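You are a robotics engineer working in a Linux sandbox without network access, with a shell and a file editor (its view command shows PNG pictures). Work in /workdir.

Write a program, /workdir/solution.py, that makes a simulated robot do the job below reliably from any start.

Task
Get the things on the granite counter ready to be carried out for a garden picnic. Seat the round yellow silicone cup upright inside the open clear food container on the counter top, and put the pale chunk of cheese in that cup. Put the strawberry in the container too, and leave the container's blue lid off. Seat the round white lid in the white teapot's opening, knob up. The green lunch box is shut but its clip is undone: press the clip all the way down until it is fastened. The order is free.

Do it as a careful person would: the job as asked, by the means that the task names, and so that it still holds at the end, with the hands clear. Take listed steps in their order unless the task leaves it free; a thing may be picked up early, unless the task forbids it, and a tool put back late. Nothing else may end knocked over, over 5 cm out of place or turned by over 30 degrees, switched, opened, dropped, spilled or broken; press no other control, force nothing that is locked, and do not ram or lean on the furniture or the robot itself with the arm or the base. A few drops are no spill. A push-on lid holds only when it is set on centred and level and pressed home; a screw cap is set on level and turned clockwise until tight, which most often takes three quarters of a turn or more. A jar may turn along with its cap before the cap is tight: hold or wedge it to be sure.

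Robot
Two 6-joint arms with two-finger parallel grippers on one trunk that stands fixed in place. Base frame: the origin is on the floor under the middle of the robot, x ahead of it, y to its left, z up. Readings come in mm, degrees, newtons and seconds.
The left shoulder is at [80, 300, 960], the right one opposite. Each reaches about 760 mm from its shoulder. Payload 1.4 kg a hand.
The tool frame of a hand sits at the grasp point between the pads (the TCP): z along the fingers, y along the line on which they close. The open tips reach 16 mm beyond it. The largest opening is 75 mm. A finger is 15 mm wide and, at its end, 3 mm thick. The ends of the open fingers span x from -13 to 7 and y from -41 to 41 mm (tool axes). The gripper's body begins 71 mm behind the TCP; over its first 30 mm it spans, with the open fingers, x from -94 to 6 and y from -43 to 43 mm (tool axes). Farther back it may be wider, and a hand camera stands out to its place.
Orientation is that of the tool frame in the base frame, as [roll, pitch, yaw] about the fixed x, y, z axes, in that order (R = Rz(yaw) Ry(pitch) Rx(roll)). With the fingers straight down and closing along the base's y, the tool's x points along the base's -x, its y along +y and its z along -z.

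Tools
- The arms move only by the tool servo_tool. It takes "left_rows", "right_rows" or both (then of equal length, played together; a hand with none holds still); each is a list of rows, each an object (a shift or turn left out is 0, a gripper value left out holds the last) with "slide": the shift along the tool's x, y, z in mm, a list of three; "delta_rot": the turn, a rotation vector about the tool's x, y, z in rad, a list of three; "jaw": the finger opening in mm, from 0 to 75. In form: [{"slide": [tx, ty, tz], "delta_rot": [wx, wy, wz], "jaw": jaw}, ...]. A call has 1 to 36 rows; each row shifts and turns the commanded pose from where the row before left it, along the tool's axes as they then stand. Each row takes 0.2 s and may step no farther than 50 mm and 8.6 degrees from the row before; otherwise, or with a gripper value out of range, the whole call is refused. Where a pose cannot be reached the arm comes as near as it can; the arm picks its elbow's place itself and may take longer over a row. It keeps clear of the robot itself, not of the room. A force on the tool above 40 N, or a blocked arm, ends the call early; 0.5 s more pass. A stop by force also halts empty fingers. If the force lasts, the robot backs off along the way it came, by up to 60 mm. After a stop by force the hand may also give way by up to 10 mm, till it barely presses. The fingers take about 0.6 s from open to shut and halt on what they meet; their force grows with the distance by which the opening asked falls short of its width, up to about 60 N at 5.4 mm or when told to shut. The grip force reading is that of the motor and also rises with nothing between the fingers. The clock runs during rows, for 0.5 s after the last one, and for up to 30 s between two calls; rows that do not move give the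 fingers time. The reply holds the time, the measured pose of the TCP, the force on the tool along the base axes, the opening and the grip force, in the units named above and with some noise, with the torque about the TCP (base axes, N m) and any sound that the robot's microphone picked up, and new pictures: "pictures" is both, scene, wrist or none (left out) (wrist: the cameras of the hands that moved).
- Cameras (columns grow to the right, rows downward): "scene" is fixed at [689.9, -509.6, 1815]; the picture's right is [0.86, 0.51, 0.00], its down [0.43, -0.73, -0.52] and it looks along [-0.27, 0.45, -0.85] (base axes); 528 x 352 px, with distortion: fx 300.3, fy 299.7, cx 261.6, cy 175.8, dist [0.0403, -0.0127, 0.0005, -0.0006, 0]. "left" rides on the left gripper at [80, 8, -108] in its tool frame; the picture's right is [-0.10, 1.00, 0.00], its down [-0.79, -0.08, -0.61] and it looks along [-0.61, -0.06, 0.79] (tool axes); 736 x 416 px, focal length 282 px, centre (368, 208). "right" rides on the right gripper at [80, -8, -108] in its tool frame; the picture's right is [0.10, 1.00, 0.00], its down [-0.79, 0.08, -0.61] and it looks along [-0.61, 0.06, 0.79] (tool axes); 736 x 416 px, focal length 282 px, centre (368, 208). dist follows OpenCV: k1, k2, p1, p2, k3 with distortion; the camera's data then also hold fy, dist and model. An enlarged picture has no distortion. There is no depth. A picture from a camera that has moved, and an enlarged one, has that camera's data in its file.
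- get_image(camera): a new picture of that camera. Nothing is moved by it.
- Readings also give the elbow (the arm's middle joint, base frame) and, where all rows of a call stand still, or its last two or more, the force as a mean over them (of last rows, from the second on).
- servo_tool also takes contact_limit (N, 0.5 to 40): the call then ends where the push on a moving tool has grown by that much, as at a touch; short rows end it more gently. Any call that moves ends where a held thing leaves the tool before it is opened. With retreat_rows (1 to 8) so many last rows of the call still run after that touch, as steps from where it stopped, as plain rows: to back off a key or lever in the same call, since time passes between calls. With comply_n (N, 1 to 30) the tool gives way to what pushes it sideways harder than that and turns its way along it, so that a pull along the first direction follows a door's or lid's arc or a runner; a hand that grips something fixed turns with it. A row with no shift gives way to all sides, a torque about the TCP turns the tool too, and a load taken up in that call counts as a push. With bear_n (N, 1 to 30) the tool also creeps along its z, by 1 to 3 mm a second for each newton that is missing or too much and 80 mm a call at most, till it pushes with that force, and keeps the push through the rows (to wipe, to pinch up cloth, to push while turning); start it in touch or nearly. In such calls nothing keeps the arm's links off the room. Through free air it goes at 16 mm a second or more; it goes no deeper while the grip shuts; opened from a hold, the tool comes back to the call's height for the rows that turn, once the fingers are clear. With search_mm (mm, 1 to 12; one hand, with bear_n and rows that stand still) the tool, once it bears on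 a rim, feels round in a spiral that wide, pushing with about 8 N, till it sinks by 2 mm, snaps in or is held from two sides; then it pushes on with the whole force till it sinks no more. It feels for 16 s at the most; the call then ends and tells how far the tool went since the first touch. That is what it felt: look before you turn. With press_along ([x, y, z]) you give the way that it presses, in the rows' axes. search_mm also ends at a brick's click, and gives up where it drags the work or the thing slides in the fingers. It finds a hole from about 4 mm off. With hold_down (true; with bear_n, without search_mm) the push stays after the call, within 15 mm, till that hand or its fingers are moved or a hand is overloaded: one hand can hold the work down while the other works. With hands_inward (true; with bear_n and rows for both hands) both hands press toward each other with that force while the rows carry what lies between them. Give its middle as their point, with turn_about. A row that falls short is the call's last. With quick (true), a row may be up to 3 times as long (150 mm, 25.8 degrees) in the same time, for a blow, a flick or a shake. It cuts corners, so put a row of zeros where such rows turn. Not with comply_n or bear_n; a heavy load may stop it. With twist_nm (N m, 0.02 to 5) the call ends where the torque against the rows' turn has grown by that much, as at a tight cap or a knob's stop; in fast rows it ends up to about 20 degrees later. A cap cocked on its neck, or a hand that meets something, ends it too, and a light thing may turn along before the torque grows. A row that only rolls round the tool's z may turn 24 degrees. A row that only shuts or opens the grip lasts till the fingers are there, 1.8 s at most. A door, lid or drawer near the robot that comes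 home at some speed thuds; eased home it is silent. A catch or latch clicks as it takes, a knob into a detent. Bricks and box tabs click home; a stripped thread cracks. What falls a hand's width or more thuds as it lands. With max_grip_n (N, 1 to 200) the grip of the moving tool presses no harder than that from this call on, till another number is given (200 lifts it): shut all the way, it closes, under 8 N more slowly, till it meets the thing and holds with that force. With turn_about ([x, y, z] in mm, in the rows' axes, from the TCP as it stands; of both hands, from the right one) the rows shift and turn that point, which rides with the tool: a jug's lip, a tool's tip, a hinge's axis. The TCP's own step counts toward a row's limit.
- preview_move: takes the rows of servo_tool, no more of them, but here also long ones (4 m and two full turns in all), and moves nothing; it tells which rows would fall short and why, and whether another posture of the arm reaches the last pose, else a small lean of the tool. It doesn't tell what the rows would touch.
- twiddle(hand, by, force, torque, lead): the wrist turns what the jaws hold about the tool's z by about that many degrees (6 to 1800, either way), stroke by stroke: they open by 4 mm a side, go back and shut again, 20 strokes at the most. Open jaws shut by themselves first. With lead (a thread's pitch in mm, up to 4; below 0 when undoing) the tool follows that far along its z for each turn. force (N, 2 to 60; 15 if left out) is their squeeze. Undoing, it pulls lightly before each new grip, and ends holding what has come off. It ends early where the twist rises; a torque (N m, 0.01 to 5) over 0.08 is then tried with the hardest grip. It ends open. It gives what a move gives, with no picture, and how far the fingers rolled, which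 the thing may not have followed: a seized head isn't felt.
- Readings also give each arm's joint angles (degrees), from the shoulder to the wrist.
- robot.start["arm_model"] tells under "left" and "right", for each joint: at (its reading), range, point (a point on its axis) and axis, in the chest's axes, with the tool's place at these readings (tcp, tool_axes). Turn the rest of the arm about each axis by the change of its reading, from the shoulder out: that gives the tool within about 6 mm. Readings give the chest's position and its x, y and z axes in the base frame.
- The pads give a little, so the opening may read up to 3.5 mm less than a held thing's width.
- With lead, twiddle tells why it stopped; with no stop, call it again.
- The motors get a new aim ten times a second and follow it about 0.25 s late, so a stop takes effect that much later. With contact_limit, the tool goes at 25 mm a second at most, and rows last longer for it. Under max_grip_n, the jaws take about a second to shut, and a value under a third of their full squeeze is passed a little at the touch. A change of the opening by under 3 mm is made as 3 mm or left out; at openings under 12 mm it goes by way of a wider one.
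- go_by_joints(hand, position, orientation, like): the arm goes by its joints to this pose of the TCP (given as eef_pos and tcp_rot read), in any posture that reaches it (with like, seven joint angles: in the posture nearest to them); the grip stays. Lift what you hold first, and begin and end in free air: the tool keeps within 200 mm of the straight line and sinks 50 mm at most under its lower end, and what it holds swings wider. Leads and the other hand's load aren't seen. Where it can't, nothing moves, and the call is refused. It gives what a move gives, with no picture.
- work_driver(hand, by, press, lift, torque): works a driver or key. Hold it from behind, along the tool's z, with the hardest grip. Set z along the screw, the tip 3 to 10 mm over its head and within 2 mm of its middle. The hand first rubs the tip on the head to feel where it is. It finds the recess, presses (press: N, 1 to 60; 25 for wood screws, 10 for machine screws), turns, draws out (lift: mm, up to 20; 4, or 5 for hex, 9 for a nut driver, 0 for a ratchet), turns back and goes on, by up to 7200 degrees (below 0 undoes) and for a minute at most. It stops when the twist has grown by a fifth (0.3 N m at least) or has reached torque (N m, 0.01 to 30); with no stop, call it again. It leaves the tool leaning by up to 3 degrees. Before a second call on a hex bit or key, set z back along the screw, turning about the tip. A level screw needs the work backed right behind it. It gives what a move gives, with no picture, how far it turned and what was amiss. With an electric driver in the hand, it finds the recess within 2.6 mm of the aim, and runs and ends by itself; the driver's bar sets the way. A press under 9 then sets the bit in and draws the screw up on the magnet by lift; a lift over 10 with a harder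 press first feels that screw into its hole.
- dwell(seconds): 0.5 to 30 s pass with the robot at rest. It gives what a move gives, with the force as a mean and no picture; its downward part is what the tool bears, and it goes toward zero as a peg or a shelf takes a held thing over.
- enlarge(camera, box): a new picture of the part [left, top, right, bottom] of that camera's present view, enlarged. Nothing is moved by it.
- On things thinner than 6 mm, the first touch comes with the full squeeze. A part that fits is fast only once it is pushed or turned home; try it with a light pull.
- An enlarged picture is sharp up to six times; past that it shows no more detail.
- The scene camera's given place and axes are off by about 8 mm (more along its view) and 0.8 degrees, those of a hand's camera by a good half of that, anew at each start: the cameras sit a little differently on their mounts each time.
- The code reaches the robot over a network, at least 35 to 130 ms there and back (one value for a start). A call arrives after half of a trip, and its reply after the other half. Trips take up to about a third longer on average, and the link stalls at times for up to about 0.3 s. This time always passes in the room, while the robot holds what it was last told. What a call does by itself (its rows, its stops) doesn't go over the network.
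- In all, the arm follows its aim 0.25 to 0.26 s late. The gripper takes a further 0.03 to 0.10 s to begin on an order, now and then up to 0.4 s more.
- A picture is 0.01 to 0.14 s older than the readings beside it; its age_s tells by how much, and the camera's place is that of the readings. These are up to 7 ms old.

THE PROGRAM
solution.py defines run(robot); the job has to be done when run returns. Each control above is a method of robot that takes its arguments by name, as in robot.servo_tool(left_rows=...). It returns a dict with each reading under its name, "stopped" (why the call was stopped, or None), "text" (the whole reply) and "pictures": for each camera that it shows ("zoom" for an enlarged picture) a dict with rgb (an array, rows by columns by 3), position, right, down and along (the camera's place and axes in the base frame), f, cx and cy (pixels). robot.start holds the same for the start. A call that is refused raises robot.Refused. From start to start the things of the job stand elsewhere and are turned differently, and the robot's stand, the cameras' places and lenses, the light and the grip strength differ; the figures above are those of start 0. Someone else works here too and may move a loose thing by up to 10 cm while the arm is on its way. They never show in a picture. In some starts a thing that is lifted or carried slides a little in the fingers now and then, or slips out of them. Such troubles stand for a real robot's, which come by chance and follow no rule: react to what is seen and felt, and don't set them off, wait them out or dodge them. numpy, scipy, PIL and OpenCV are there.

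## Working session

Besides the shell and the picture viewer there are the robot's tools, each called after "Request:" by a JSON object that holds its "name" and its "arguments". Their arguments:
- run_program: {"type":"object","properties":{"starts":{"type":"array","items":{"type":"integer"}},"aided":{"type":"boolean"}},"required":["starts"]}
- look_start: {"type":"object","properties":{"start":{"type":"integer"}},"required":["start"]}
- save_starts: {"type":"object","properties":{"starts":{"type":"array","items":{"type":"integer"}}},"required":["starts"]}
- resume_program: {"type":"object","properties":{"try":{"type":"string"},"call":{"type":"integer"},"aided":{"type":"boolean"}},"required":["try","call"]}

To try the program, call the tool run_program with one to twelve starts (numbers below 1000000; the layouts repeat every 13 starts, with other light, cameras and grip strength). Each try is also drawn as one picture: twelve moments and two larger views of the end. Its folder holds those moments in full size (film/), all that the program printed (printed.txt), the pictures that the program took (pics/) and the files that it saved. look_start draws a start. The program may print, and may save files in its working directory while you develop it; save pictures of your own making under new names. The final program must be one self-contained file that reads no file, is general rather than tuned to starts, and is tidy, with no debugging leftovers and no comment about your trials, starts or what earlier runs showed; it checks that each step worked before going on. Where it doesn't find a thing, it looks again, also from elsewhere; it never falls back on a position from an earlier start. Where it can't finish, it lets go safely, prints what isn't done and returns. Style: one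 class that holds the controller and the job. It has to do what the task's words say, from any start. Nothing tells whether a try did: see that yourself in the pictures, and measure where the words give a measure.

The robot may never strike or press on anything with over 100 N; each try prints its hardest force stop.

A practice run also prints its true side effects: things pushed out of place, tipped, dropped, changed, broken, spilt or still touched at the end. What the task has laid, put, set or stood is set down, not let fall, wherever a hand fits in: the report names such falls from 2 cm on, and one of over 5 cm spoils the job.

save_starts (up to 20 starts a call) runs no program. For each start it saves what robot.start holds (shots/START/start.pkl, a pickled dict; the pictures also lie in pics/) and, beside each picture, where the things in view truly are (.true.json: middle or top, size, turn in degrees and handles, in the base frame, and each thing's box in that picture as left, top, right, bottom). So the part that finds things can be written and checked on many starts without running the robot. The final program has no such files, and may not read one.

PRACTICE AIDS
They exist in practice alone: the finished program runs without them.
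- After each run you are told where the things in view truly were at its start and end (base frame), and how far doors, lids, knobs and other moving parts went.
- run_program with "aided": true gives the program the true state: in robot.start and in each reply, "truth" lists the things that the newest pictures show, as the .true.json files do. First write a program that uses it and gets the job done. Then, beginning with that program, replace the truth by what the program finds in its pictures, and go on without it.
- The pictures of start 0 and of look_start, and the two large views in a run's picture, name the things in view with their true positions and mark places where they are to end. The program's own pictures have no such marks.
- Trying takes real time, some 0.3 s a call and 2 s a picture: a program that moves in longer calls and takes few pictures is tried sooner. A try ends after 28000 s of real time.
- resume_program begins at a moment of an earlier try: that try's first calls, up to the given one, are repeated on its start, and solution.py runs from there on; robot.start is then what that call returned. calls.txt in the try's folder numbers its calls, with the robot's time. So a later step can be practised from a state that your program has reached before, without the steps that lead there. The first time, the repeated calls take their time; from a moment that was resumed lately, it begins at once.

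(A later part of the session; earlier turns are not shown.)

```bash
cd /workdir && sed -n 520,1010p dev/core.py
```

```text
        choices = []
        for hand in SIDE:
            p = target - away[:, None] * gaze[:, :, 2] - R @ self.mount[hand][0]
            q, slack = self.slack(hand, p, R)
            own = cost + (norm(q - self.posture(hand)) / 130) ** 2 + 4 * np.exp(-slack.clip(-50) / 5) + 1e3 * (p[:, 0] < 250)
            best = np.argsort(own)[:200]
            room = np.minimum(*self.clearance(hand, p[best], R[best], self.gap(hand)))
            own[best] += np.maximum(25 - room, 0)
            i = best[own[best].argmin()]
            choices.append((own[i], hand, p[i], R[i], heading[i]))
        return min(choices, key=lambda choice: choice[0])[1:]

    # ------------------------------------------------- knowing where the hands are

    def snap(self, hand):
        return self.robot.get_image(camera=hand)['pictures'][hand]

    def calibrate(self, hand, shots):
        """Find the camera's seat on the hand from the fingers' edges in (picture, opening) shots."""
        picture = shots[0][0]
        C = spin(unspin(self.reading(hand)[1].T @ np.c_[picture['right'], picture['down'], picture['along']]))
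        origin, centre = np.array([80, 8 * SIDE[hand], -108.0]), np.array([picture['cx'], picture['cy']]) - .5

        def pixels(points, shift, twist=(0, 0, 0)):
            d = ((points - origin) @ C - shift) @ spin(twist)
            return d[..., :2] / d[..., 2:] * picture['f'] + centre

        z, x = np.linspace(14, -45, 30), np.linspace(-4, -40, 20)
        outlines = []
        for shot, gap in shots:
            outer = np.c_[np.full(30, 6.3), gap / 2 + np.interp(z, FINGER_Z, FINGER_THICK), z]
            inner = np.c_[x, gap / 2 - .7 - .052 * x, np.interp(x, BACK_X, BACK_Z)]
            tip = np.array([[6.5, gap / 2 + .8, 16], [6.5, gap / 2 + 1.2, 16]])
            points, normals = [], []
            for side in (1, -1):
                for curve, outward in ((outer, side), (inner, -side), (tip, 0)):
                    points.append(curve * [1, side, 1])
                    n = np.gradient(pixels(points[-1], 0), axis=0)[:, ::-1] * [1, -1]
                    normals.append(n / norm(n)[:, None] * np.sign(n[:, :1]) * outward if outward else [[0, -1]] * 2)
            outlines.append((np.vstack(points), np.vstack(normals), blur(np.sqrt(shot['rgb'].max(2) * 1.0), .7)))
        across = np.arange(-12, 12.1, .6)
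        shifts = np.stack(np.meshgrid(across, across, np.arange(-24, 25, 1.5)), -1).reshape(-1, 41, 1, 3)
        scores = np.zeros(shifts.shape[:2])
        for points, n, grey in outlines:
            u = pixels(points[::2], shifts).reshape(len(shifts), -1, 2)
            step = 2 * np.tile(n[::2], (41, 1))
            scores += np.clip(sample(grey, u + step) - sample(grey, u - step), -1, 2).reshape(len(shifts), 41, -1).mean(2)
        seat = np.r_[shifts.reshape(-1, 3)[scores.argmax()], 0, 0, 0]
        for reach in (4, 2, 2):
            t, seen = np.arange(-reach, reach + .01, .1), []
            for points, n, grey in outlines:
                u = pixels(points, seat[:3], seat[3:])[:, None] + n[:, None] * t[:, None]
                rise = sample(grey ** 2, u + .7 * n[:, None]) - sample(grey ** 2, u - .7 * n[:, None])
                i = rise.argmax(1)
                ok = (rise.max(1) > 8) & (i > 0) & (i < len(t) - 1)
                seen.append((points[ok], u[ok, i[ok]], n[ok]))
            points, u, n = map(np.vstack, zip(*seen))
            seat = optimize.least_squares(
                lambda s: np.r_[((pixels(points, s[:3], s[3:]) - u) * n).sum(1), s[:3] / 8, s[3:] / .6],
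                seat, loss='soft_l1', f_scale=.4).x
        self.mount[hand] = origin + C @ seat[:3], C @ spin(seat[3:])

    def view_of(self, hand, picture):
        """A hand camera's picture with the camera's likely pose and the hand masked out."""
        p, R = self.pose(hand)
        origin, C = self.mount[hand]
        K = np.array([[picture['f'], 0, picture['cx'] - .5], [0, picture['f'], picture['cy'] - .5], [0, 0, 1]])
        view = SimpleNamespace(hand=hand, q=self.posture(hand), rgb=picture['rgb'], K=K, p=p + R @ origin, C=R @ C,
                               cues=None, sure=False)
        g = self.gap(hand) / 2
        finger = np.array([[7, g - 1, 17], [7, g + 3, 17], [-5, g - 1, 16], [7, g + 24, -46], [7, g + 24, -62],
                           [-40, g + 24, -62], [-70, g, -55], [-22, g - 1, 2], [7, g, -62]])
        body = np.array([[7, -50, -53], [7, 50, -53], [-60, 50, -110], [-60, -50, -110]])
        free = np.full(view.rgb.shape[:2], 255, np.uint8)
        for part in (finger, finger * [1, -1, 1], body):
            cv2.fillConvexPoly(free, cv2.convexHull(project(view, part @ R.T + p).astype(np.int32)), 0)
        view.free = cv2.erode(free, np.ones((5, 5), np.uint8))
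        view.grey = np.log(view.rgb.mean(2, dtype=np.float32) + 10)
        return view

    @staticmethod
    def flatten(view, image, grid, size, height=0.0):
        """A picture drawn as a map of a level plane, and the mm that one of its pixels covers there."""
        H = plane_to_picture(view, height) @ grid
        flat = cv2.warpPerspective(image, H, size, flags=cv2.WARP_INVERSE_MAP | cv2.INTER_LINEAR,
                                   borderMode=cv2.BORDER_REPLICATE)
        free = cv2.warpPerspective(view.free, H, size, flags=cv2.WARP_INVERSE_MAP) > 0
        dx = (grid[0, 0] * np.arange(size[0]) + grid[0, 2] - view.p[0]).astype(np.float32)
        dy = (grid[1, 1] * np.arange(size[1]) + grid[1, 2] - view.p[1]).astype(np.float32)[:, None]
        drop = max(view.p[2] - TOP - height, 1e-3)
        depth = dx * view.C[0, 2] + dy * view.C[1, 2] - drop * view.C[2, 2]
        grain = depth * np.sqrt(dx * dx + dy * dy + drop ** 2) / drop / view.K[0, 0]
        return flat, np.where(free & (depth > 20), grain, 1e6)

    def speckle(self, view):
        """The granite's pattern as this view shows it from above, and its weight."""
        flat, grain = self.flatten(view, view.grey, FINE, FINE_SIZE)
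        flat = blur(flat, .7) - blur(flat, 4)
        usable = grain < 5
        return (flat / (np.sqrt(blur(flat * flat, 5)) + .02) * usable).astype(np.float32), \
            (usable / (1 + grain ** 2)).astype(np.float32)

    @staticmethod
    def match(first, second, search, most=150):
        """Places on two maps of the granite that show the same spot."""
        half, s = 12, int(search / FINE[0, 0])
        shared = ((first[1] > 0) & (second[1] > 0)).astype(np.uint8)
        shared = cv2.erode(shared, np.ones((2 * half + 1,) * 2, np.uint8), borderValue=0)
        step = int(np.clip(np.sqrt(shared.sum() / most), 7, 20))
        padded, found = np.pad(second[0], s), []
        for j, i in np.argwhere(shared[::step, ::step]) * step:
            c = cv2.matchTemplate(padded[j - half:j + half + 2 * s + 1, i - half:i + half + 2 * s + 1],
                                  first[0][j - half:j + half + 1, i - half:i + half + 1], cv2.TM_CCOEFF_NORMED)
            _, best, _, (x, y) = cv2.minMaxLoc(c)
            if best > .5 and 0 < x < 2 * s and 0 < y < 2 * s:
                peak_x, peak_y = 2 * best - c[y, x - 1] - c[y, x + 1], 2 * best - c[y - 1, x] - c[y + 1, x]
                if min(peak_x, peak_y) > .04:
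                    found.append([i, j, i + x - s + (c[y, x + 1] - c[y, x - 1]) / 2 / peak_x,
                                  j + y - s + (c[y + 1, x] - c[y - 1, x]) / 2 / peak_y])
        if len(found) < 10:
            return None
        a, b = mapped(FINE, np.array(found)[:, :2]), mapped(FINE, np.array(found)[:, 2:])
        H, agree = cv2.findHomography(a, b, cv2.RANSAC, 2.5, maxIters=5000)
        return None if H is None or agree.sum() < 10 else (a[agree[:, 0] > 0], b[agree[:, 0] > 0])

    def knit(self, views):
        """Move the views' poses till all of them show one and the same counter top."""
        expected = [(view.p, view.C) for view in views]
        pull = np.array([1 / 8] * 3 + [1 / 3] * 3) ** 2
        for search in (60, 25, 5):
            maps, ties = [self.speckle(view) for view in views], []
            for i in range(len(views)):
                for j in range(i):
                    pair = self.match(maps[i], maps[j], search)
                    if pair:
                        ties.append((i, j, mapped(plane_to_picture(views[i]), pair[0]),
                                     mapped(plane_to_picture(views[j]), pair[1])))
            for slack in (5, 5, 5, 1, 1, 1):
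                Hs = [[plane_to_picture(view, 0, nudge) for nudge in np.vstack([np.zeros(6), np.eye(6) * .01])]
                      for view in views]
                A = np.diag(np.tile(pull, len(views)))
                b = -np.concatenate([pull * np.r_[view.p - p, unspin(view.C @ C.T)] for view, (p, C) in zip(views, expected)])
                for i, j, u, w in ties:
                    steps = [Hs[j][0] @ np.linalg.inv(H) for H in Hs[i]] + [H @ np.linalg.inv(Hs[i][0]) for H in Hs[j][1:]]
                    miss = np.array([np.c_[mapped(H, u) - w, mapped(np.linalg.inv(H), w) - u] for H in steps])
                    miss /= 1.5 * np.sqrt(1 + (norm(miss[0])[:, None] / slack) ** 2)
                    J = (miss[1:] - miss[0]).reshape(12, -1) / .01
                    own = np.r_[6 * i:6 * i + 6, 6 * j:6 * j + 6]
                    A[np.ix_(own, own)] += J @ J.T
                    b[own] -= J @ miss[0].ravel()
                for view, nudge in zip(views, np.linalg.solve(A, b).reshape(-1, 6)):
                    view.p, view.C = view.p + nudge[:3], spin(nudge[3:]) @ view.C
        for k, view in enumerate(views):
            view.granite = np.vstack([np.zeros((0, 2))] + [tie[2 + tie[:2].index(k)] for tie in ties if k in tie[:2]])
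            view.sure = len(view.granite) >= 40
            view.doubt = np.diag([.3] * 3 + [.08] * 3) ** 2

    def arm_misfit(self, hand, errors, fixes, scale=1.0):
        """How far the camera poses that were seen lie from those of the arm's model."""
        p, R = bent_pose(hand, np.array([fix.q for fix in fixes]), errors)
        origin, C = self.mount[hand]
        pivot = np.array([500, 0, TOP])
        seen = (np.array([fix.p for fix in fixes]) - pivot) * scale + pivot
        miss = np.c_[p + R @ origin - seen, unspin(R @ C @ flip(np.array([fix.C for fix in fixes])))]
        return np.r_[np.concatenate([fix.weight @ m for fix, m in zip(fixes, miss)]), errors / ARM_SPREAD]

    @staticmethod
    def weighed(view, roughness):
        doubt = view.doubt + np.diag([roughness] * 3 + [roughness / 4] * 3) ** 2
        return SimpleNamespace(q=view.q, p=view.p, C=view.C, doubt=view.doubt,
                               weight=np.linalg.inv(np.linalg.cholesky(doubt)))

    def map_counter(self, views):
        """From the survey's views: the granite's map, the arms' errors and the counter's front edge."""
        self.knit(views)
        views = [view for view in views if view.sure]
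        for hand in SIDE:
            self.fixes[hand] = [self.weighed(view, .7) for view in views if view.hand == hand]
            if len(self.fixes[hand]) < 2:
                raise Trouble('the counter top was not recognised')
        n = len(ARM_SPREAD)
        x = optimize.least_squares(
            lambda x: np.r_[self.arm_misfit('left', x[:n], self.fixes['left'], 1 + x[-1] / 100),
                            self.arm_misfit('right', x[n:-1], self.fixes['right'], 1 + x[-1] / 100), x[-1] / .5],
            np.zeros(2 * n + 1)).x
        self.errors = {'left': x[:n], 'right': x[n:-1]}
        for item in views + self.fixes['left'] + self.fixes['right']:
            item.p = item.p + (item.p - [500, 0, TOP]) * x[-1] / 100
        maps = [self.speckle(view) for view in views]
        agree, count = 0, 1e-6
        for i, (pattern, weight) in enumerate(maps):
            self.add_to_map(pattern, weight)
            for other, other_weight in maps[:i]:
                agree = agree + (pattern * other * weight * other_weight).sum(0)
                count = count + (weight * other_weight).sum(0)
        agree = agree / (count + 1)
        self.edge = FINE[0, 2] + FINE[0, 0] * np.argmin(np.cumsum(agree[:240] - np.percentile(agree[:300], 80) / 2))
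        for view in views:
            self.add_cues(view)
        return views

    def add_to_map(self, pattern, weight):
        weight = np.minimum(weight, .5) ** 2
        self.texture = (self.texture * self.cover + pattern * weight) / (self.cover + weight + 1e-9)
        self.cover = self.cover + weight

    def register(self, view):
        """Fix a view's pose against the granite's map."""
        p0, C0 = view.p, view.C
        cover = self.cover * (FINE[0, 0] * np.arange(FINE_SIZE[0]) + FINE[0, 2] > self.edge)
        for search in (20, 5):
            pair = self.match(self.speckle(view), (self.texture, cover), search, 400)
            if pair is None:
                view.p, view.C = p0, C0
                return
            view.granite = mapped(plane_to_picture(view), pair[0])
            view.p, view.C = p0, C0
            fit = optimize.least_squares(
                lambda x: np.r_[(mapped(np.linalg.inv(plane_to_picture(view, 0, x)), view.granite) - pair[1]).ravel() / .6,
                                x[:3] / 5, x[3:] / 1.5], np.zeros(6), loss='soft_l1')
            view.p, view.C = p0 + fit.x[:3], spin(fit.x[3:]) @ C0
        view.doubt = 2 * np.linalg.inv(fit.jac.T @ fit.jac)
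        view.sure = True

    def look(self, hand):
        """Take a picture, and learn from it where the hand truly is."""
        view = self.view_of(hand, self.snap(hand))
        if view.p[2] > TOP + 25:
            self.register(view)
        if view.sure:
            fixes = self.fixes[hand][-24:] + [self.weighed(view, .1)]
            self.errors[hand] = optimize.least_squares(lambda x: self.arm_misfit(hand, x, fixes), self.errors[hand]).x
            self.fixes[hand].append(self.weighed(view, .7))
        self.add_cues(view)
        return view

    # -------------------------------------------------------- finding the things

    def add_cues(self, view):
        """Colour cues against the granite's own colour, and where each thing's colour shows."""
        if view.sure:
            self.white[view.hand] = np.median(sample(np.log(blur(view.rgb, 4) + 8), view.granite[None, :3000])[0], 0)
        level = np.log(blur(view.rgb, .7) + 8) - self.white[view.hand]
        r, g, b = np.moveaxis(np.exp(level), 2, 0)
        warm, gold, light = level[..., 0] - level[..., 1], level[..., 1] - level[..., 2], level.mean(2)
        pale, cool = gold - 1.15 * warm, -warm - gold
        if view.sure:
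            cool = cool - self.light_on_granite(view, cool)
        view.cues = {'cool': cool / .15, 'pale': ramp(pale, -.3, .25) * 2.75 - 1.25 * ramp(pale, .4, .7),
                     'yellow': (r + g - 2 * b) / .9, 'red': (r - g) / .6,
                     'green': (2.15 * g - b - 1.15 * r) / .55}
        coloured = cv2.morphologyEx(((abs(pale) > .13) | (cool > .45)).astype(np.uint8), cv2.MORPH_OPEN, np.ones((2, 2)))
        view.plain = view.free * (1 - cv2.dilate(coloured, np.ones((3, 3))))
        grey = ramp(cool, .03, .13) * (1 - coloured)
        view.shows = {
            'box': ramp(-warm, .03, .12) * ramp(gold, .15, .35),
            'cup': ramp(gold, .55, .85) * ramp(-abs(warm - .2), -.4, -.25),
            'berry': ramp(warm, .4, .7) * ramp(warm - gold, .1, .4),
            'cheese': ramp(pale, .08, .16) * ramp(-pale, -.5, -.38) * ramp(warm, -.14, -.08),
            'teapot': grey * ramp(light, -.4, 0), 'lid': grey * ramp(light, 0, .2), 'container': grey}

    @staticmethod
    def light_on_granite(view, tint):
        """The smooth part of a tint that comes from the light, judged at the spots known to be granite."""
        H = plane_to_picture(view)
        spots, values = mapped(np.linalg.inv(H), view.granite), sample(blur(tint, 3), view.granite[None])[0]
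        low, high = np.percentile(spots, (2, 98), axis=0)

        def terms(places):
            x, y = np.moveaxis((np.clip(places, low, high) - (low + high) / 2) / 200, -1, 0)
            return np.stack([np.ones_like(x), x, y, x * x, x * y, y * y], -1)

        A, weight = terms(spots), np.ones(len(spots))
        for _ in range(8):
            field = np.linalg.solve((A.T * weight) @ A + .3 * np.eye(6), (A.T * weight) @ values)
            miss = values - A @ field
            weight = 1 / (1 + (miss / np.where(miss > 0, .02, .05)) ** 2)
        return cv2.warpPerspective((terms(CELLS) @ field).astype(np.float32), H @ COARSE, tint.shape[::-1],
                                   borderMode=cv2.BORDER_REPLICATE)

    def evidence(self, views, name, heights):
        """A map of how much of a thing's colour the views show at these heights."""
        total, count = 0, .5
        for view in views:
            for height in heights:
                flat, grain = self.flatten(view, blur(view.shows[name], 1.2), COARSE, COARSE_SIZE, height)
                total, count = total + flat * (grain < 14) / len(heights), count + (grain < 14) / len(heights)
        return (total / count).astype(np.float32)

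    def likely_places(self, views, name, near=None, within=130):
        """The places, best first, where a blob of the thing's colour and size stands."""
        thing = THINGS[name]
        x, y = CELLS[..., 0], CELLS[..., 1]
        r = np.hypot(*np.mgrid[-38:39, -38:39]) * COARSE[0, 0]
        disc, ring = r <= thing.radius, abs(r - 1.5 * thing.radius - 12) < 10
        score = cv2.filter2D(self.evidence(views, name, thing.heights), -1, disc / disc.sum() - .7 * ring / ring.sum())
        allowed = x > self.edge + thing.radius / 2
        if near is not None:
            allowed &= np.hypot(x - near[0], y - near[1]) < within
        for other, at in self.at.items():
            if other != name and near is None:
                allowed &= np.hypot(x - at[0], y - at[1]) > .7 * (THINGS[other].radius + thing.radius)
        peaks = allowed & (score > .08) & (score == ndimage.maximum_filter(score, 9))
        return np.c_[x[peaks], y[peaks]][np.argsort(-score[peaks])[:3]]

    @staticmethod
    def contour(view, points, most):
        """Spots along a hull's outline, each as a blend of two of its points, with their outward normals."""
        u = project(view, points)
        i = cv2.convexHull(u.astype(np.float32), returnPoints=False)[:, 0]
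        j = np.roll(i, -1)
        side = u[j] - u[i]
        length = norm(side) + 1e-9
        start = np.r_[0, np.cumsum(length)]
        s = np.linspace(0, start[-1], int(np.clip(start[-1] / 3, 16, most)), endpoint=False)
        k = np.searchsorted(start, s, 'right') - 1
        part = ((s - start[k]) / length[k])[:, None]
        return lambda p: p[i[k]] * (1 - part) + p[j[k]] * part, side[k, ::-1] * [1, -1] / length[k, None]

    def scan(self, views, name, place):
        """The pose near a rough place at which a thing's outline meets the strongest edges."""
        thing = THINGS[name]
        step = 2 + thing.radius / 15
        shifts = np.c_[np.mgrid[-6:7, -6:7].reshape(2, -1).T * step, np.zeros(169)]
        scores = np.zeros((len(thing.yaws), len(shifts)))
        for view in views:
            depth = (np.r_[place, TOP] - view.p) @ view.C[:, 2]
            if depth < thing.radius:
                continue
            across = max(1.5, step * view.K[0, 0] / depth)
            cue = blur(view.cues[thing.cue], across / 2)
            for score, yaw in zip(scores, thing.yaws):
                points = placed(thing.hull, standing(*place, yaw))
                spots, normal = self.contour(view, points, 48)
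                u = project(view, spots(points) + shifts[:, None])
                inner, outer = u - across * normal, u + across * normal
                clear = np.minimum(*(sample(view.plain if thing.cue == 'cool' else view.free, w) for w in (inner, outer))) > 250
                score += (np.clip(sample(cue, inner) - sample(cue, outer), -.3, .7) * clear).mean(1)
        k, i = np.unravel_index(scores.argmax(), scores.shape)
        return standing(*place + shifts[i, :2], thing.yaws[k])

    def outline(self, view, points, cue, search):
        """Seek the edges of a hull's outline in a view, up to so many mm from where they should be."""
        depth = (points - view.p) @ view.C[:, 2]
        if depth.min() < 15:
            return None
        spots, normal = self.contour(view, points, 120)
        on = project(view, spots(points))
        reach = np.clip(np.ceil(search * view.K[0, 0] / depth.mean()), 2, 60)
        t = np.arange(-reach - 2, reach + 2.01, .5)
        probes = on[:, None] + normal[:, None] * t[:, None]
        windows = np.lib.stride_tricks.sliding_window_view
        clear = windows(sample(view.plain if cue == 'cool' else view.free, probes) > 250, 9, 1).all(2)
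        drop = windows(sample(view.cues[cue], probes), 9, 1) @ (np.array([.3, .6, 1, .8, 0, -.8, -1, -.6, -.3]) / 2.7) * clear
        t = t[4:-4]
        best = np.clip((drop * (1 - .3 * (t / reach) ** 2)).argmax(1), 1, len(t) - 2)
        a, b, c = (drop[np.arange(len(on)), best + d] for d in (-1, 0, 1))
        offset = t[best] + .25 * np.clip((c - a) / np.maximum(2 * b - a - c, 1e-6), -1, 1)
        weight = np.minimum(b / .6, 1) * (b >= np.maximum(a, c)) * (b > .2)
        return SimpleNamespace(view=view, spots=spots, normal=normal, edge=on + normal * offset[:, None],
                               weight=weight, open=clear[:, len(t) // 2],
                               near=abs(offset) < 1 + 1.2 * view.K[0, 0] / depth.mean())

    def fit(self, views, shape, count, cue, searches):
        """Fit the hull shape(x), whose `count` values scatter by 1 about 0, to its outlines.

        Gives x, the share of the outline that is borne out, and how much of it shows.
        """
        x = np.zeros(count)
        for search in searches + (3,):
            lines = [line for line in (self.outline(view, shape(x), cue, search) for view in views)
                     if line and line.open.sum() > 3]
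            if not lines:
                return x, 0.0, 0.0

            def misfit(y):
                points = shape(y)
                return np.concatenate([
                    ((project(n.view, n.spots(points)) - n.edge) * n.normal).sum(1) * n.weight for n in lines] + [y])

            x = optimize.least_squares(misfit, x, loss='cauchy', f_scale=max(.7, search / 4), max_nfev=12).x
        support = sum((n.weight * n.near * n.open).sum() for n in lines) / sum(n.open.sum() for n in lines)
        return x, support, sum(n.open.mean() for n in lines)

    def refine(self, views, name, at, searches=(8, 4), rise=0, tilt=0):
        """A thing's pose near `at`, with so much freedom to rise and tilt, and how well its outline bears that out."""
        thing = THINGS[name]
        spread = np.array([30, 30, rise, tilt, tilt, 30 * thing.core.any()])
        loose = np.diag(spread)[spread > 0]
        x, support, shown = self.fit(views, lambda x: placed(thing.hull, at + x @ loose), len(loose), thing.cue, searches)
        return at + x @ loose, support * (shown > .3)

    def find(self, views, name, near=None):
        """Where a thing stands, or None, and how well its outline bears that out."""
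        rise = 0 if any(view.sure for view in views) else 10
        tries = [self.refine(views, name, near, rise=rise)] if near is not None else []
        if not tries or tries[0][1] < .55:
            for place in self.likely_places(views, name, near):
                at, support = self.refine(views, name, self.scan(views, name, place), (10, 5), rise)
                if near is None or norm(at[:2] - near[:2]) > 8:
                    tries.append((at, support - .1 * (near is not None)))
        return max(tries, key=lambda fit: fit[1], default=(None, 0.0))

    @staticmethod
    def filled(view, name, at):
        """The share of a thing's silhouette that shows its colour."""
        area = np.zeros_like(view.free)
        cv2.fillConvexPoly(area, cv2.convexHull(project(view, placed(THINGS[name].hull, at)).astype(np.int32)), 255)
        return view.shows[name][(area & view.free) > 0].sum() / (np.count_nonzero(area & view.free) + 20)

    def teapot_yaw(self, views, at):
        """The heading of the teapot's handle."""
        yaws = np.arange(0, 360, 3.0)
        points = THINGS['teapot'].extras[:, :3] @ flip(turn(2, yaws)) + at[:3]
        total, count = 0, 1e-6
        for view in views:
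            free = view.free.copy()
            cv2.fillConvexPoly(free, cv2.convexHull(project(view, placed(THINGS['teapot'].hull, at)).astype(np.int32)), 0)
            u = project(view, points)
            seen = sample(free, u) > 250
            total, count = total + (sample(view.shows['teapot'], u) - .4) * seen, count + seen
        return yaws[np.argmax((total / (count + 1)).sum(1))]

    def survey(self):
        """Raise the hands, learn the cameras' seats, map the counter and find everything on it."""
        views = []
        for hand in SIDE:
            p, _ = self.reading(hand)
            self.line(hand, np.array([300, p[1], 1010]), aimed(0, 5))
            self.swing(hand, self.mirrored(hand, PARK))
        for hand in SIDE:
            self.swing(hand, self.mirrored(hand, SURVEY[0]))
            shots = []
            for opening in (75, 36):
                self.jaws(hand, opening)
                shots.append((self.snap(hand), self.gap(hand)))
            self.calibrate(hand, shots)
            views.append(self.view_of(hand, shots[-1][0]))
            for posture in SURVEY[1:]:
                self.swing(hand, self.mirrored(hand, posture), jaw=12)
                views.append(self.view_of(hand, self.snap(hand)))
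            self.swing(hand, self.mirrored(hand, PARK))
        views = self.map_counter(views)
        for name in THINGS:
            at, support = self.find(views, name)
            if support > .3:
                self.note(name, at, views)

    def within(self, name, host):
        """Whether a thing's middle is over the hollow of another."""
        if name == host or name not in self.at or host not in self.at:
            return False
        thing, at = THINGS[host], self.at[host]
        offset = abs((self.at[name][:2] - at[:2]) @ turn(2, at[5])[:2, :2]) - thing.core
        return norm(offset.clip(0)) < {'container': 18, 'cup': 12, 'teapot': 55}[host]

    def note(self, name, at, views=()):
        """Take down where a thing is now; what is in the container has gone along with it."""
        if name == 'container':
            for other in [other for other in ('berry', 'cup', 'cheese') if self.within(other, name)]:
                spun = (at[5] - self.at[name][5] + 90) % 180 - 90
                self.at[other][:3] = at[:3] + turn(2, spun) @ (self.at[other][:3] - self.at[name][:3])
                self.at[other][5] += spun
        if name == 'teapot' and views and (name not in self.at or norm(at[:2] - self.at[name][:2]) > 8):
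            at[5] = self.teapot_yaw(views, at)
        self.at[name] = at
        self.doubted.discard(name)

    def views_of(self, target, distance, steep):
        """More and more views of a spot, each from another side."""
        views, used = [], []
        for _ in range(3):
            hand, p, R, heading = self.vantage(target, distance, steep, used)
            self.go(hand, p, R)
            views.append(self.look(hand))
            used.append(heading)
            yield views

    def locate(self, name):
        """Find a thing anew: near where it was, from more and more sides, then all over the counter."""
        if name in self.at:
            near = standing(*self.at[name][[0, 1, 5]])
            for views in self.views_of(near[:3] + 25 * UP, 260, 55):
                at, support = self.find(views, name, near)
                self.debug('locate', name, at, support)
                if support > .5:
                    return self.note(name, at, views)
            del self.at[name]
        views = []
        for hand in SIDE:
            self.park(OTHER[hand])
```

```bash
cd /workdir && sed -n 1010,1490p dev/core.py
```

```text
            self.park(OTHER[hand])
            for posture in SURVEY:
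                self.travel(hand, self.mirrored(hand, posture))
                views.append(self.look(hand))
        at, support = self.find(views, name)
        if support < .3:
            raise Trouble(f'the {name} was not found')
        self.note(name, at, views)

    # ------------------------------------------------------ taking and putting

    def turnings(self, name, at, step=10):
        """The poses that a thing at `at` may be taken to have: any yaw, if it is round."""
        yaws = [at[5]] if THINGS[name].core.any() else range(0, 360, step)
        return np.array([np.r_[at[:5], yaw] for yaw in yaws])

    def goals(self, name, count):
        """Poses at which a thing may be let go where the job wants it, and what speaks against each."""
        how = HANDLING[name]
        u = self.chance.uniform(-1, 1, (count, 6))
        local = np.mean(how.spots, 1) + np.ptp(how.spots, axis=1) * u[:, :3] / 2
        if name == 'berry':
            local[:, 0] = np.sign(local[:, 0]) * 16 + .6 * local[:, 0]
        poses = np.c_[placed(local, self.at[how.host]), u[:, 3:] * [how.lean, how.lean, 180]]
        cost = (local[:, 2] - how.spots[2][0]) / 10 + (u[:, 3:5] ** 2).sum(1) * how.lean / 15
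        if how.host == 'container':
            cost += self.own_risk(name, poses)
        if name == 'berry':
            cost += self.crowding(poses)
        return poses, cost

    def crowding(self, berries):
        """How hard the berry, at each of these poses, makes it to get the cup in beside it."""
        if 'cup' not in self.at or self.within('cup', 'container'):
            return 0
        how = HANDLING['cup']
        cups, cost = self.goals('cup', 500)
        cost += np.min([self.stances(hand, 'cup', how.pinch, cups, how.narrow).risk.min(1) for hand in SIDE], 0).clip(0, 20)
        return (cost - cost.min() + 3 * np.exp((41 - norm(berries[:, None, :2] - cups[:, :2])) / 3)).min(1)

    def free_spots(self, name, yaws=(-180, 180), count=150):
        """Poses on the front part of the counter at which there is room for a thing."""
        low = [self.edge + THINGS[name].radius + 22, -400, TOP + 2, 0, 0, yaws[0]]
        poses = self.chance.uniform(low, [self.edge + 200, 400, TOP + 2, 0, 0, yaws[1]], (count, 6))
        return poses[self.room(placed(THINGS[name].rough, poses), (name, 'counter')).min(1) > 25]

    def plan(self, name, goals, cost, sliding=False):
        """The least risky hand and pinch to take a thing to one of these goals."""
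        how, takes, plans = HANDLING[name], self.turnings(name, self.at[name]), []
        stages = [takes[0] + (goals - takes[0]) * part for part in (.25, .5, .75)] if sliding else []
        for hand in SIDE:
            take = self.stances(hand, name, how.pinch, takes, how.wide).risk
            put = self.stances(hand, name, how.pinch, goals, how.narrow).risk + np.reshape(cost, (-1, 1))
            for poses in stages:
                put += self.stances(hand, name, how.pinch, poses, 0).risk / 2 + self.own_risk(name, poses)[:, None]
            risk = take.min(0) + put.min(0)
            k = risk.argmin()
            plans.append(SimpleNamespace(risk=risk[k], hand=hand, pinch=k, yaw=takes[take[:, k].argmin(), 5],
                                         goal=goals[put[:, k].argmin()]))
        return min(plans, key=lambda plan: plan.risk)

    def relay(self, name, goals, cost):
        """The risk of taking a thing to its goal in two legs, and the spot on the counter between them."""
        how, spots = HANDLING[name], self.free_spots(name)
        poses = np.vstack([self.turnings(name, spot, 20) for spot in spots])
        first, second = [], []
        for hand in SIDE:
            take = self.stances(hand, name, how.pinch, self.turnings(name, self.at[name]), how.wide).risk.min(0)
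            put = (self.stances(hand, name, how.pinch, goals, how.narrow).risk + cost[:, None]).min(0)
            there = self.stances(hand, name, how.pinch, poses, how.wide).risk.reshape(len(spots), -1, len(put)).min(1)
            first.append((take + there).min(1))
            second.append((there + put).min(1))
        risk = np.min(first, 0) + np.min(second, 0) + norm(spots[:, :2] - self.at[name][:2]) / 400
        return risk.min(), spots[risk.argmin()]

    def confirm(self, hand, name, at):
        """The pose of a thing that the hand is about to grip, as its camera now shows it."""
        view = self.look(hand)
        seen, support = self.find([view], name, at)
        self.debug('take', name, seen, support, at, view)
        if support > .4 and norm(seen[:2] - at[:2]) < 12:
            return seen
        if support > .4 and view.sure:
            self.note(name, seen)
        if support > .4 or self.filled(view, name, at) < .3:
            raise Trouble(f'the {name} is not where it was')
        return at

    def grip(self, name, plan):
        """Go for a thing, watching it all the way, and shut the fingers on it."""
        how, hand, k = HANDLING[name], plan.hand, plan.pinch
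        at = np.r_[self.at[name][:5], plan.yaw]
        width = how.pinch.width[k]

        def grasp(height):
            return placed(how.pinch.p[k] + height * how.pinch.out[k], at)[0], axes_of(at) @ how.pinch.R[k]

        self.go(hand, *self.hover(hand, *grasp(15), 55), width + how.wide)
        for height, within in ((22, 3), (0, 1.5), (0, 2.5)):
            if self.sighted(hand):
                at = self.confirm(hand, name, at)
            self.reach(hand, *self.raised(hand, *grasp(height), 0) if height else grasp(0), within, 12)
        p, R = self.pose(hand)
        self.squeeze(hand, how, width)
        place = (at[:3] - p) @ R
        place[1] = -how.pinch.p[k] @ how.pinch.R[k][:, 1]
        self.held = SimpleNamespace(name=name, hand=hand, place=place, axes=R.T @ axes_of(at), width=width,
                                    out=how.pinch.out[k] @ how.pinch.R[k])
        self.debug('shut', name)
        if not self.feels_held():
            self.held = None
            self.jaws(hand, width + how.wide)
            raise Trouble(f'the fingers missed the {name}')

    def squeeze(self, hand, how, width):
        """Shut the fingers. A force limit is overrun at the touch, so food is felt for in half millimetres."""
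        if not how.soft:
            return self.jaws(hand, 0, max_grip_n=how.squeeze)
        for opening in np.arange(width + 1, width - 7, -.5):
            self.play(hand, [{'jaw': opening + 4}, {}, {'jaw': opening}, {}, {}], max_grip_n=200)
            if self.reply[hand + '_gripper_force'] > how.squeeze:
                break

    def feels_held(self):
        held = self.held
        return max(held.width - 10, .6) < self.gap(held.hand) < held.width + 10 and self.reply[held.hand + '_gripper_force'] > .6

    def held_at(self):
        p, R = self.pose(self.held.hand)
        return pose_of(p + R @ self.held.place, R @ self.held.axes)

    def take(self, name, plan):
        """Grip a thing and lift it."""
        self.grip(name, plan)
        hand, at = plan.hand, self.at.pop(name)
        p, R = self.pose(hand)
        self.line(hand, *self.raised(hand, p, R, 18), step=8)
        if self.sighted(hand):
            self.line(hand, *self.raised(hand, p, R, 62 if at[2] - TOP > 1 else 32))
        else:
            self.line(hand, *self.hover(hand, p, R, 75))
        self.check_hold(self.look(hand))

    def check_hold(self, view):
        """Make sure that the thing is still in the fingers, and see whether it has slid or turned in them."""
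        held, thing = self.held, THINGS[self.held.name]
        if not self.feels_held():
            raise Trouble(f'the {held.name} slipped out of the fingers')
        if view is None:
            return
        p, R = self.pose(held.hand)
        ways = np.array([[2.4, 0, 1.8, 0, 0, 0, 0], [0, 0, 0, 0, 4, 0, 0], [0, 0, 0, 0, 0, 0, .1], [-1.2, 0, 1.6, 0, 0, 0, 0],
                         [0, 1, 0, 0, 0, 0, 0], [0, 0, 0, 2, 0, 0, 0], [0, 0, 0, 0, 0, 2, 0]])
        ways = ways[{'berry': [0], 'cheese': [0, 1], 'cup': [0, 1, 2], 'lid': [0, 1, 3, 4, 5, 6]}[held.name]]

        def hold(x):
            S, pads = spin(x @ ways[:, 3:6]), np.array([0, 0, 8])
            return pads + S @ (held.place - pads) + x @ ways[:, :3], S @ held.axes

        def hull(x):
            place, axes = hold(x)
            return (thing.hull @ axes.T + place) * [1, 1 - x @ ways[:, 6], 1] @ R.T + p

        x, support, _ = self.fit([view], hull, len(ways), thing.cue, (10, 4))
        was = self.held_at(); print('   hold', np.round(x @ ways, 2))  #dev
        if support > .4:
            held.place, held.axes = hold(x)
        self.debug('in hand', held.name, self.held_at(), support, was, view)

    def put(self, goals, cost, host=None):
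        """Set the held thing down at the best of these goals; tells False if their host has moved meanwhile."""
        held, hand, how = self.held, self.held.hand, HANDLING[self.held.name]
        pinch = SimpleNamespace(p=-(held.place @ held.axes)[None], R=held.axes.T[None], out=(held.out @ held.axes)[None],
                                width=np.array([self.gap(hand)]))
        risk = self.stances(hand, held.name, pinch, goals, how.narrow).risk[:, 0] + cost
        if risk.min() > 25:
            raise Trouble(f'there is no room to set the {held.name} down')
        goal = goals[risk.argmin()].copy()
        anchor = 'container' if host and self.within(host, 'container') else host
        base = self.at.get(anchor)
        over = self.at[host][2] + how.over - goal[2] if host else 30
        print('   put risk', risk.min(), host and (goal[:3] - base[:3]) @ axes_of(base))  #dev

        def stance(height):
            R = axes_of(goal) @ held.axes.T
            return self.raised(hand, goal[:3] - R @ held.place, R, height) if height else (goal[:3] - R @ held.place, R)

        self.go(hand, *stance(over + 5) if tilt_of(stance(over + 5)[1]) < 56 else self.hover(hand, *stance(over), 25))
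        for height, lower, within in ((over, .45 * over, 2), (0, 0, 1.2)):
            view = self.look(hand) if self.sighted(hand) else None
            self.check_hold(view)
            if view and anchor:
                seen, support = self.find([view], anchor, base)
                self.debug('host', anchor, seen, support, base, view)
                if support > .4 and (norm(seen[:2] - base[:2]) > 4 or not view.sure):
                    goal[:3], moved, base = goal[:3] + seen[:3] - base[:3], abs(seen - base), seen
                    if view.sure:
                        self.note(anchor, seen, [view])
                    if norm(moved[:2]) > 15 or moved[5] > 6:
                        return False
                elif height and support < .4 and self.filled(view, anchor, base) < .3:
                    raise Trouble(f'the {anchor} is not where it was')
            if height:
                self.reach(hand, *stance(height), 4)
            if height or held.name != 'lid':
                self.reach(hand, *stance(lower), within, 10)
            else:
                self.reach(hand, *stance(10), within, 10)
                self.ease_in(hand, 10)
        self.debug('down', held.name, self.held_at(), 0, goal)
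        self.release(self.at[host][2] + how.rest - TOP if host else 0)
        return True

    def ease_in(self, hand, depth):
        """Lower the lid, and circle it under the soft arm's light push so that its plug drops into the opening."""
        p, R = self.reading(hand)
        axes = turn(2, self.posture(hand)[0])
        angle = np.arange(0, 961, 20)
        size = np.interp(angle, (0, 240, 780, 960), (0, 1, 1, 0))
        circling = np.c_[4.5 * size * np.cos(np.radians(angle)), 8.5 * size * np.sin(np.radians(angle)), 0 * size - depth - 20]
        way = np.vstack([np.linspace([0, 0, 0], circling[0], 9), circling, circling[-1] + 12 * UP])
        self.follow(hand, p + way @ axes.T, [R] * len(way))

    def release(self, height):
        """Open the fingers and draw them off the thing, which then rests at this height."""
        held, hand, at = self.held, self.held.hand, self.held_at()
        p, R = self.pose(hand)
        self.held = None
        self.note(held.name, standing(*at[[0, 1, 5]], height))
        self.play(hand, [{'jaw': min(self.gap(hand) + HANDLING[held.name].narrow, 75)}, {}, {}, {}])
        p = p + 22 * R @ held.out
        self.line(hand, *self.raised(hand, p, R, 0), step=8)
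        self.line(hand, *self.raised(hand, p, R, 35, 10))

    def slide_container(self, goals, cost):
        """Pinch the container's wall and lead it, barely off the counter, to the best of these goals."""
        plan = self.plan('container', goals, cost, sliding=True)
        print('slide', plan)  #dev
        if plan.risk > 25:
            raise Trouble('there is no room to move the container')
        self.grip('container', plan)
        R = axes_of(plan.goal) @ self.held.axes.T
        self.reach(plan.hand, plan.goal[:3] - R @ self.held.place, R, 2.5, 7)
        self.release(0)
        self.locate('container')

    def recover(self):
        """After trouble: set down what is still in the fingers, and get the hands up."""
        for _ in range(2):
            try:
                if self.held and self.held.name == 'container':
                    self.release(0)
                elif self.held and self.feels_held():
                    spots = self.free_spots(self.held.name, count=6000)
                    self.put(spots, norm(spots[:, :2] - self.held_at()[:2]) / 100)
                elif self.held:
                    self.at[self.held.name], self.held = standing(*self.held_at()[[0, 1, 5]]), None
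                for hand in SIDE:
                    p, R = self.pose(hand)
                    if p[2] < TOP + 80:
                        self.line(hand, *self.raised(hand, p, R, TOP + 90 - p[2]), step=12)
                return
            except (Trouble, self.robot.Refused):
                pass
        if self.held:
            self.release(0)

    # ------------------------------------------------------------ the loose things

    def arrived(self, name):
        """Look whether a thing is as the job wants it."""
        how = HANDLING[name]
        if name == 'lid':
            return self.lid_seated()
        for views in self.views_of(self.at[how.host][:3] + 25 * UP, 190, 62):
            at, support = self.refine(views, 'container', self.at['container'])
            self.debug('check', 'container', at, support)
            if support > .5:
                self.note('container', at)
            if name == 'cheese':
                at = np.r_[self.at['cup'][:3] + how.rest * UP, 0, 0, self.at[name][5]]
                self.debug('check', name, at, 0, None, views[-1])
                if self.filled(views[-1], name, at) > .45:
                    self.note(name, at)
                    return True
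                continue
            at, support = self.find(views, name, standing(*self.at[name][[0, 1, 5]], how.rest))
            self.debug('check', name, at, support, None, views[-1])
            if name == 'cup' and at is not None:
                free, better = self.refine(views, name, at, rise=8, tilt=8)
                self.debug('check free', name, free, better)
                if norm(free[3:5]) > 10 and better > support + .1:
                    at, support = free, better
            if support > .6 - .08 * len(views) or name == 'berry' and support > .2 and self.filled(views[-1], name, at) > .6:
                self.note(name, at)
                if not self.within(name, 'container'):
                    at[2] = TOP
                    return False
                return not at[3:5].any() and (name != 'berry' or self.crowding(at[None]) < 20)
        return False

    def lid_seated(self):
        """Look from two or three sides whether the lid lies level and deep in the teapot's opening."""
        pot = self.at['teapot']
        seat = np.r_[pot[:3] + HANDLING['lid'].rest * UP, 0, 0, 0]
        for views in self.views_of(seat[:3] + 10 * UP, 200, 20):
            seen, support = self.refine(views[-1:], 'teapot', pot, rise=5)
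            self.debug('check', 'teapot', seen, support)
            if support > .35:
                views[-1].p = views[-1].p + pot[:3] - seen[:3]
            if len(views) > 1:
                at, support = self.refine(views, 'lid', seat, (6, 4), rise=3, tilt=5)
                self.debug('check', 'lid', at, support, seat, views[-1])
                if support > .3 and abs(at[2] - seat[2]) < 3.5 and norm(at[3:5]) < 1 + .9 * len(views):
                    self.note('lid', seat)
                    return True
        if support > .3 and at[2] > seat[2] - 4:
            self.note('lid', at)
        return False

    def draw_container_near(self):
        """Where the container stands too far off to reach into, slide it nearer."""
        at = self.at['container'].copy()

        def span(poses):
            return np.min([norm(poses[..., :2] - shoulder[:2]) for shoulder in SHOULDER.values()], 0)

        if span(at) > 640:
            spots = self.free_spots('container', (at[5] - 25, at[5] + 25), 600)
            self.home = at if self.home is None else self.home
            self.slide_container(spots, ((span(spots) - 500).clip(0) / 40) ** 2 + norm(spots[:, :2] - at[:2]) / 60)

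    def return_container(self):
        """Slide the container back, if it was drawn near."""
        if self.home is None:
            return
        if 'container' in self.doubted:
            self.locate('container')

        def astray():
            off = (self.at['container'] - self.home)[[0, 1, 5]]
            return norm(off[:2]) > 35 or abs((off[2] + 90) % 180 - 90) > 20

        if astray():
            u = self.chance.uniform(-1, 1, (100, 6)) * [15, 15, 0, 0, 0, 10]
            self.home[5] += 180 * round((self.at['container'][5] - self.home[5]) / 180)
            self.slide_container(self.home + u + [0, 0, 2, 0, 0, 0], norm(u) / 20)
        if astray():
            raise Trouble('the container did not follow')

    def bring(self, name):
        """One go at getting a thing to where the job wants it."""
        host = HANDLING[name].host
        if host in self.doubted or host not in self.at:
            self.locate(host)
        if name in self.doubted and name in self.at and norm(self.at[name][:2] - self.at[host][:2]) < 110 and self.arrived(name):
            return
        if name in self.doubted or name not in self.at:
            self.locate(name)
        if host == 'container' or self.within(host, 'container'):
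            self.draw_container_near()
        goals = self.goals(name, 600)
        plan = self.plan(name, *goals)
        print(name, plan)  #dev
        if plan.risk > 5:
            risk, spot = self.relay(name, *goals)
            print('relay', risk, spot)  #dev
            if risk + 2 < plan.risk:
                self.take(name, self.plan(name, self.turnings(name, spot), 0))
                self.put(self.turnings(name, spot), 0)
                plan = self.plan(name, *goals)
                print(name, plan)  #dev
        if plan.risk > 30:
            raise Trouble(f'the {name} cannot be reached')
        self.take(name, plan)
        if not any(self.put(*self.goals(name, 6000), host) for _ in range(3)):
            raise Trouble(f'the {host} keeps moving')
        if not self.arrived(name):
            raise Trouble(f'the {name} did not stay where it was put')

    # ---------------------------------------------------------------- the clip

    def clip_way(self, R):
        """The tool's places that lead the lower finger from over the open clip into the corner of its thumb tab."""
        x, y, _, _, _, yaw = self.at['box']
        angles, lifts = np.array([[0, 0, 0, 12, 24, 36, 48, 60, 72, 80, 83], [62, 30, 14, 14, 14, 14, 15, 15, 15, 13, 11]])
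        tips = np.einsum('nij,nj->ni', turn(1, -angles), np.c_[np.full(11, -22.5), np.zeros(11), lifts]) + [-71.6, 0, 54]
        finger = np.array([3, -np.sign(R[2, 1]) * 37.7, 15.5])
        return tips @ turn(2, yaw % 180 - 90).T + [x, y, TOP] - R @ finger, finger

    def clip_stance(self):
        """The hand and its axes for the clip: one finger presses the tab, the other keeps the box from tipping."""
        choices = []
        for hand in SIDE:
            for side in (1, -1):
                R = aimed(self.at['box'][5] % 180 - 90, 38, 90 * side) @ turn(1, -14.5)
                way = self.clip_way(R)[0]
                axes = np.tile(R, (len(way), 1, 1))
                room = np.minimum(*self.clearance(hand, way, axes, 73, ('box',))).min()
                q, slack = self.slack(hand, way, axes)
                choices.append((min(slack.min(), 20) + min(room, 20) - abs(q[0, 5] - self.posture(hand)[5]) / 50, hand, R))
        return max(choices, key=lambda choice: choice[0])[1:]

    def fasten_clip(self):
        """One go at the clip: lead its tab down, then press harder and harder till it clicks."""
        if 'box' in self.doubted or 'box' not in self.at:
            self.locate('box')
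        hand, R = self.clip_stance()
        self.go(hand, *self.raised(hand, self.clip_way(R)[0][1], R, 25, 10), 73)
        at, support = self.find([self.look(hand)], 'box', self.at['box'])
        self.debug('clip', 'box', at, support)
        if support < .4 or norm(at[:2] - self.at['box'][:2]) > 15:
            raise Trouble('the box is not where it was')
        self.note('box', at)
        way, finger = self.clip_way(R)
        self.line(hand, way[1], R)
        self.follow(hand, *self.order_for(hand, way[2:-2], np.tile(R, (len(way) - 4, 1, 1))))
        for p in way[-2:]:
            self.line(hand, p, R)
        for force in (27, 32, 38):
            if not self.clicks and norm(self.pose(hand)[0] - way[-1]) < 14:
                self.press(hand, finger, turn(2, at[5] % 180 - 90) @ [.33, 0, -1], force)
                print('   press', force, self.pose(hand)[0] - way[-1], self.clicks)  #dev
        self.line(hand, way[-1] + [-8, 0, 40], R)
        if not self.clicks:
            raise Trouble('it did not click')

    def press(self, hand, point, direction, force):
        """Push with a force at a point of the tool for a moment, by asking the soft joints to go beyond it and back."""
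        q = self.posture(hand)
        p, R = links(hand, q + np.vstack([np.zeros(6), np.eye(6) * .1]))[4:]
        spots = p + R @ point
        strain = np.degrees((spots[1:] - spots[0]) @ direction / np.radians(100) / STIFFNESS)
        forces = np.r_[np.linspace(0, 23, 7), 23, force, force, force, np.linspace(23, 0, 7)]
        with suppress(Trouble):
            self.play(hand, self.rows(*links(hand, q + np.outer(forces, strain))[4:]), quick=True)

    # ----------------------------------------------------------------- the job

    def insist(self, things, step, goes):
        """Try a step till it works; gives what was wrong the last time if it never does."""
        for _ in range(goes):
            try:
                return step()
            except (Trouble, self.robot.Refused) as trouble:
                reason = str(trouble)
            print('TROUBLE', reason)  #dev
            self.recover()
            self.doubted.update(things)
        return reason

    def do_job(self):
        try:
            self.survey()
        except (Trouble, self.robot.Refused) as trouble:
            print(f'Nothing is done: {trouble}.')
            return
        self.mark('surveyed'); print({k: a[[0, 1, 5]] for k, a in self.at.items()})
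        undone = {}
        for name in ('lid', 'berry', 'cup', 'cheese'):
            host = HANDLING[name].host
            undone[f'the {name} is not in the {host}'] = self.insist((name, host), lambda: self.bring(name), 6)
            self.mark(name)
        undone['the container is not back in its place'] = self.insist(('container',), self.return_container, 3)
        self.clicks = 0
        undone['the clip is not fastened'] = self.insist(('box',), self.fasten_clip, 4)
        for hand in SIDE:
            undone[f'the {hand} hand is not clear'] = self.insist((), lambda: self.park(hand), 2)
        for what, why in undone.items():
            if why:
                print(f'Not done: {what} ({why}).')


def run(robot):
    Picnic(robot).do_job()
```

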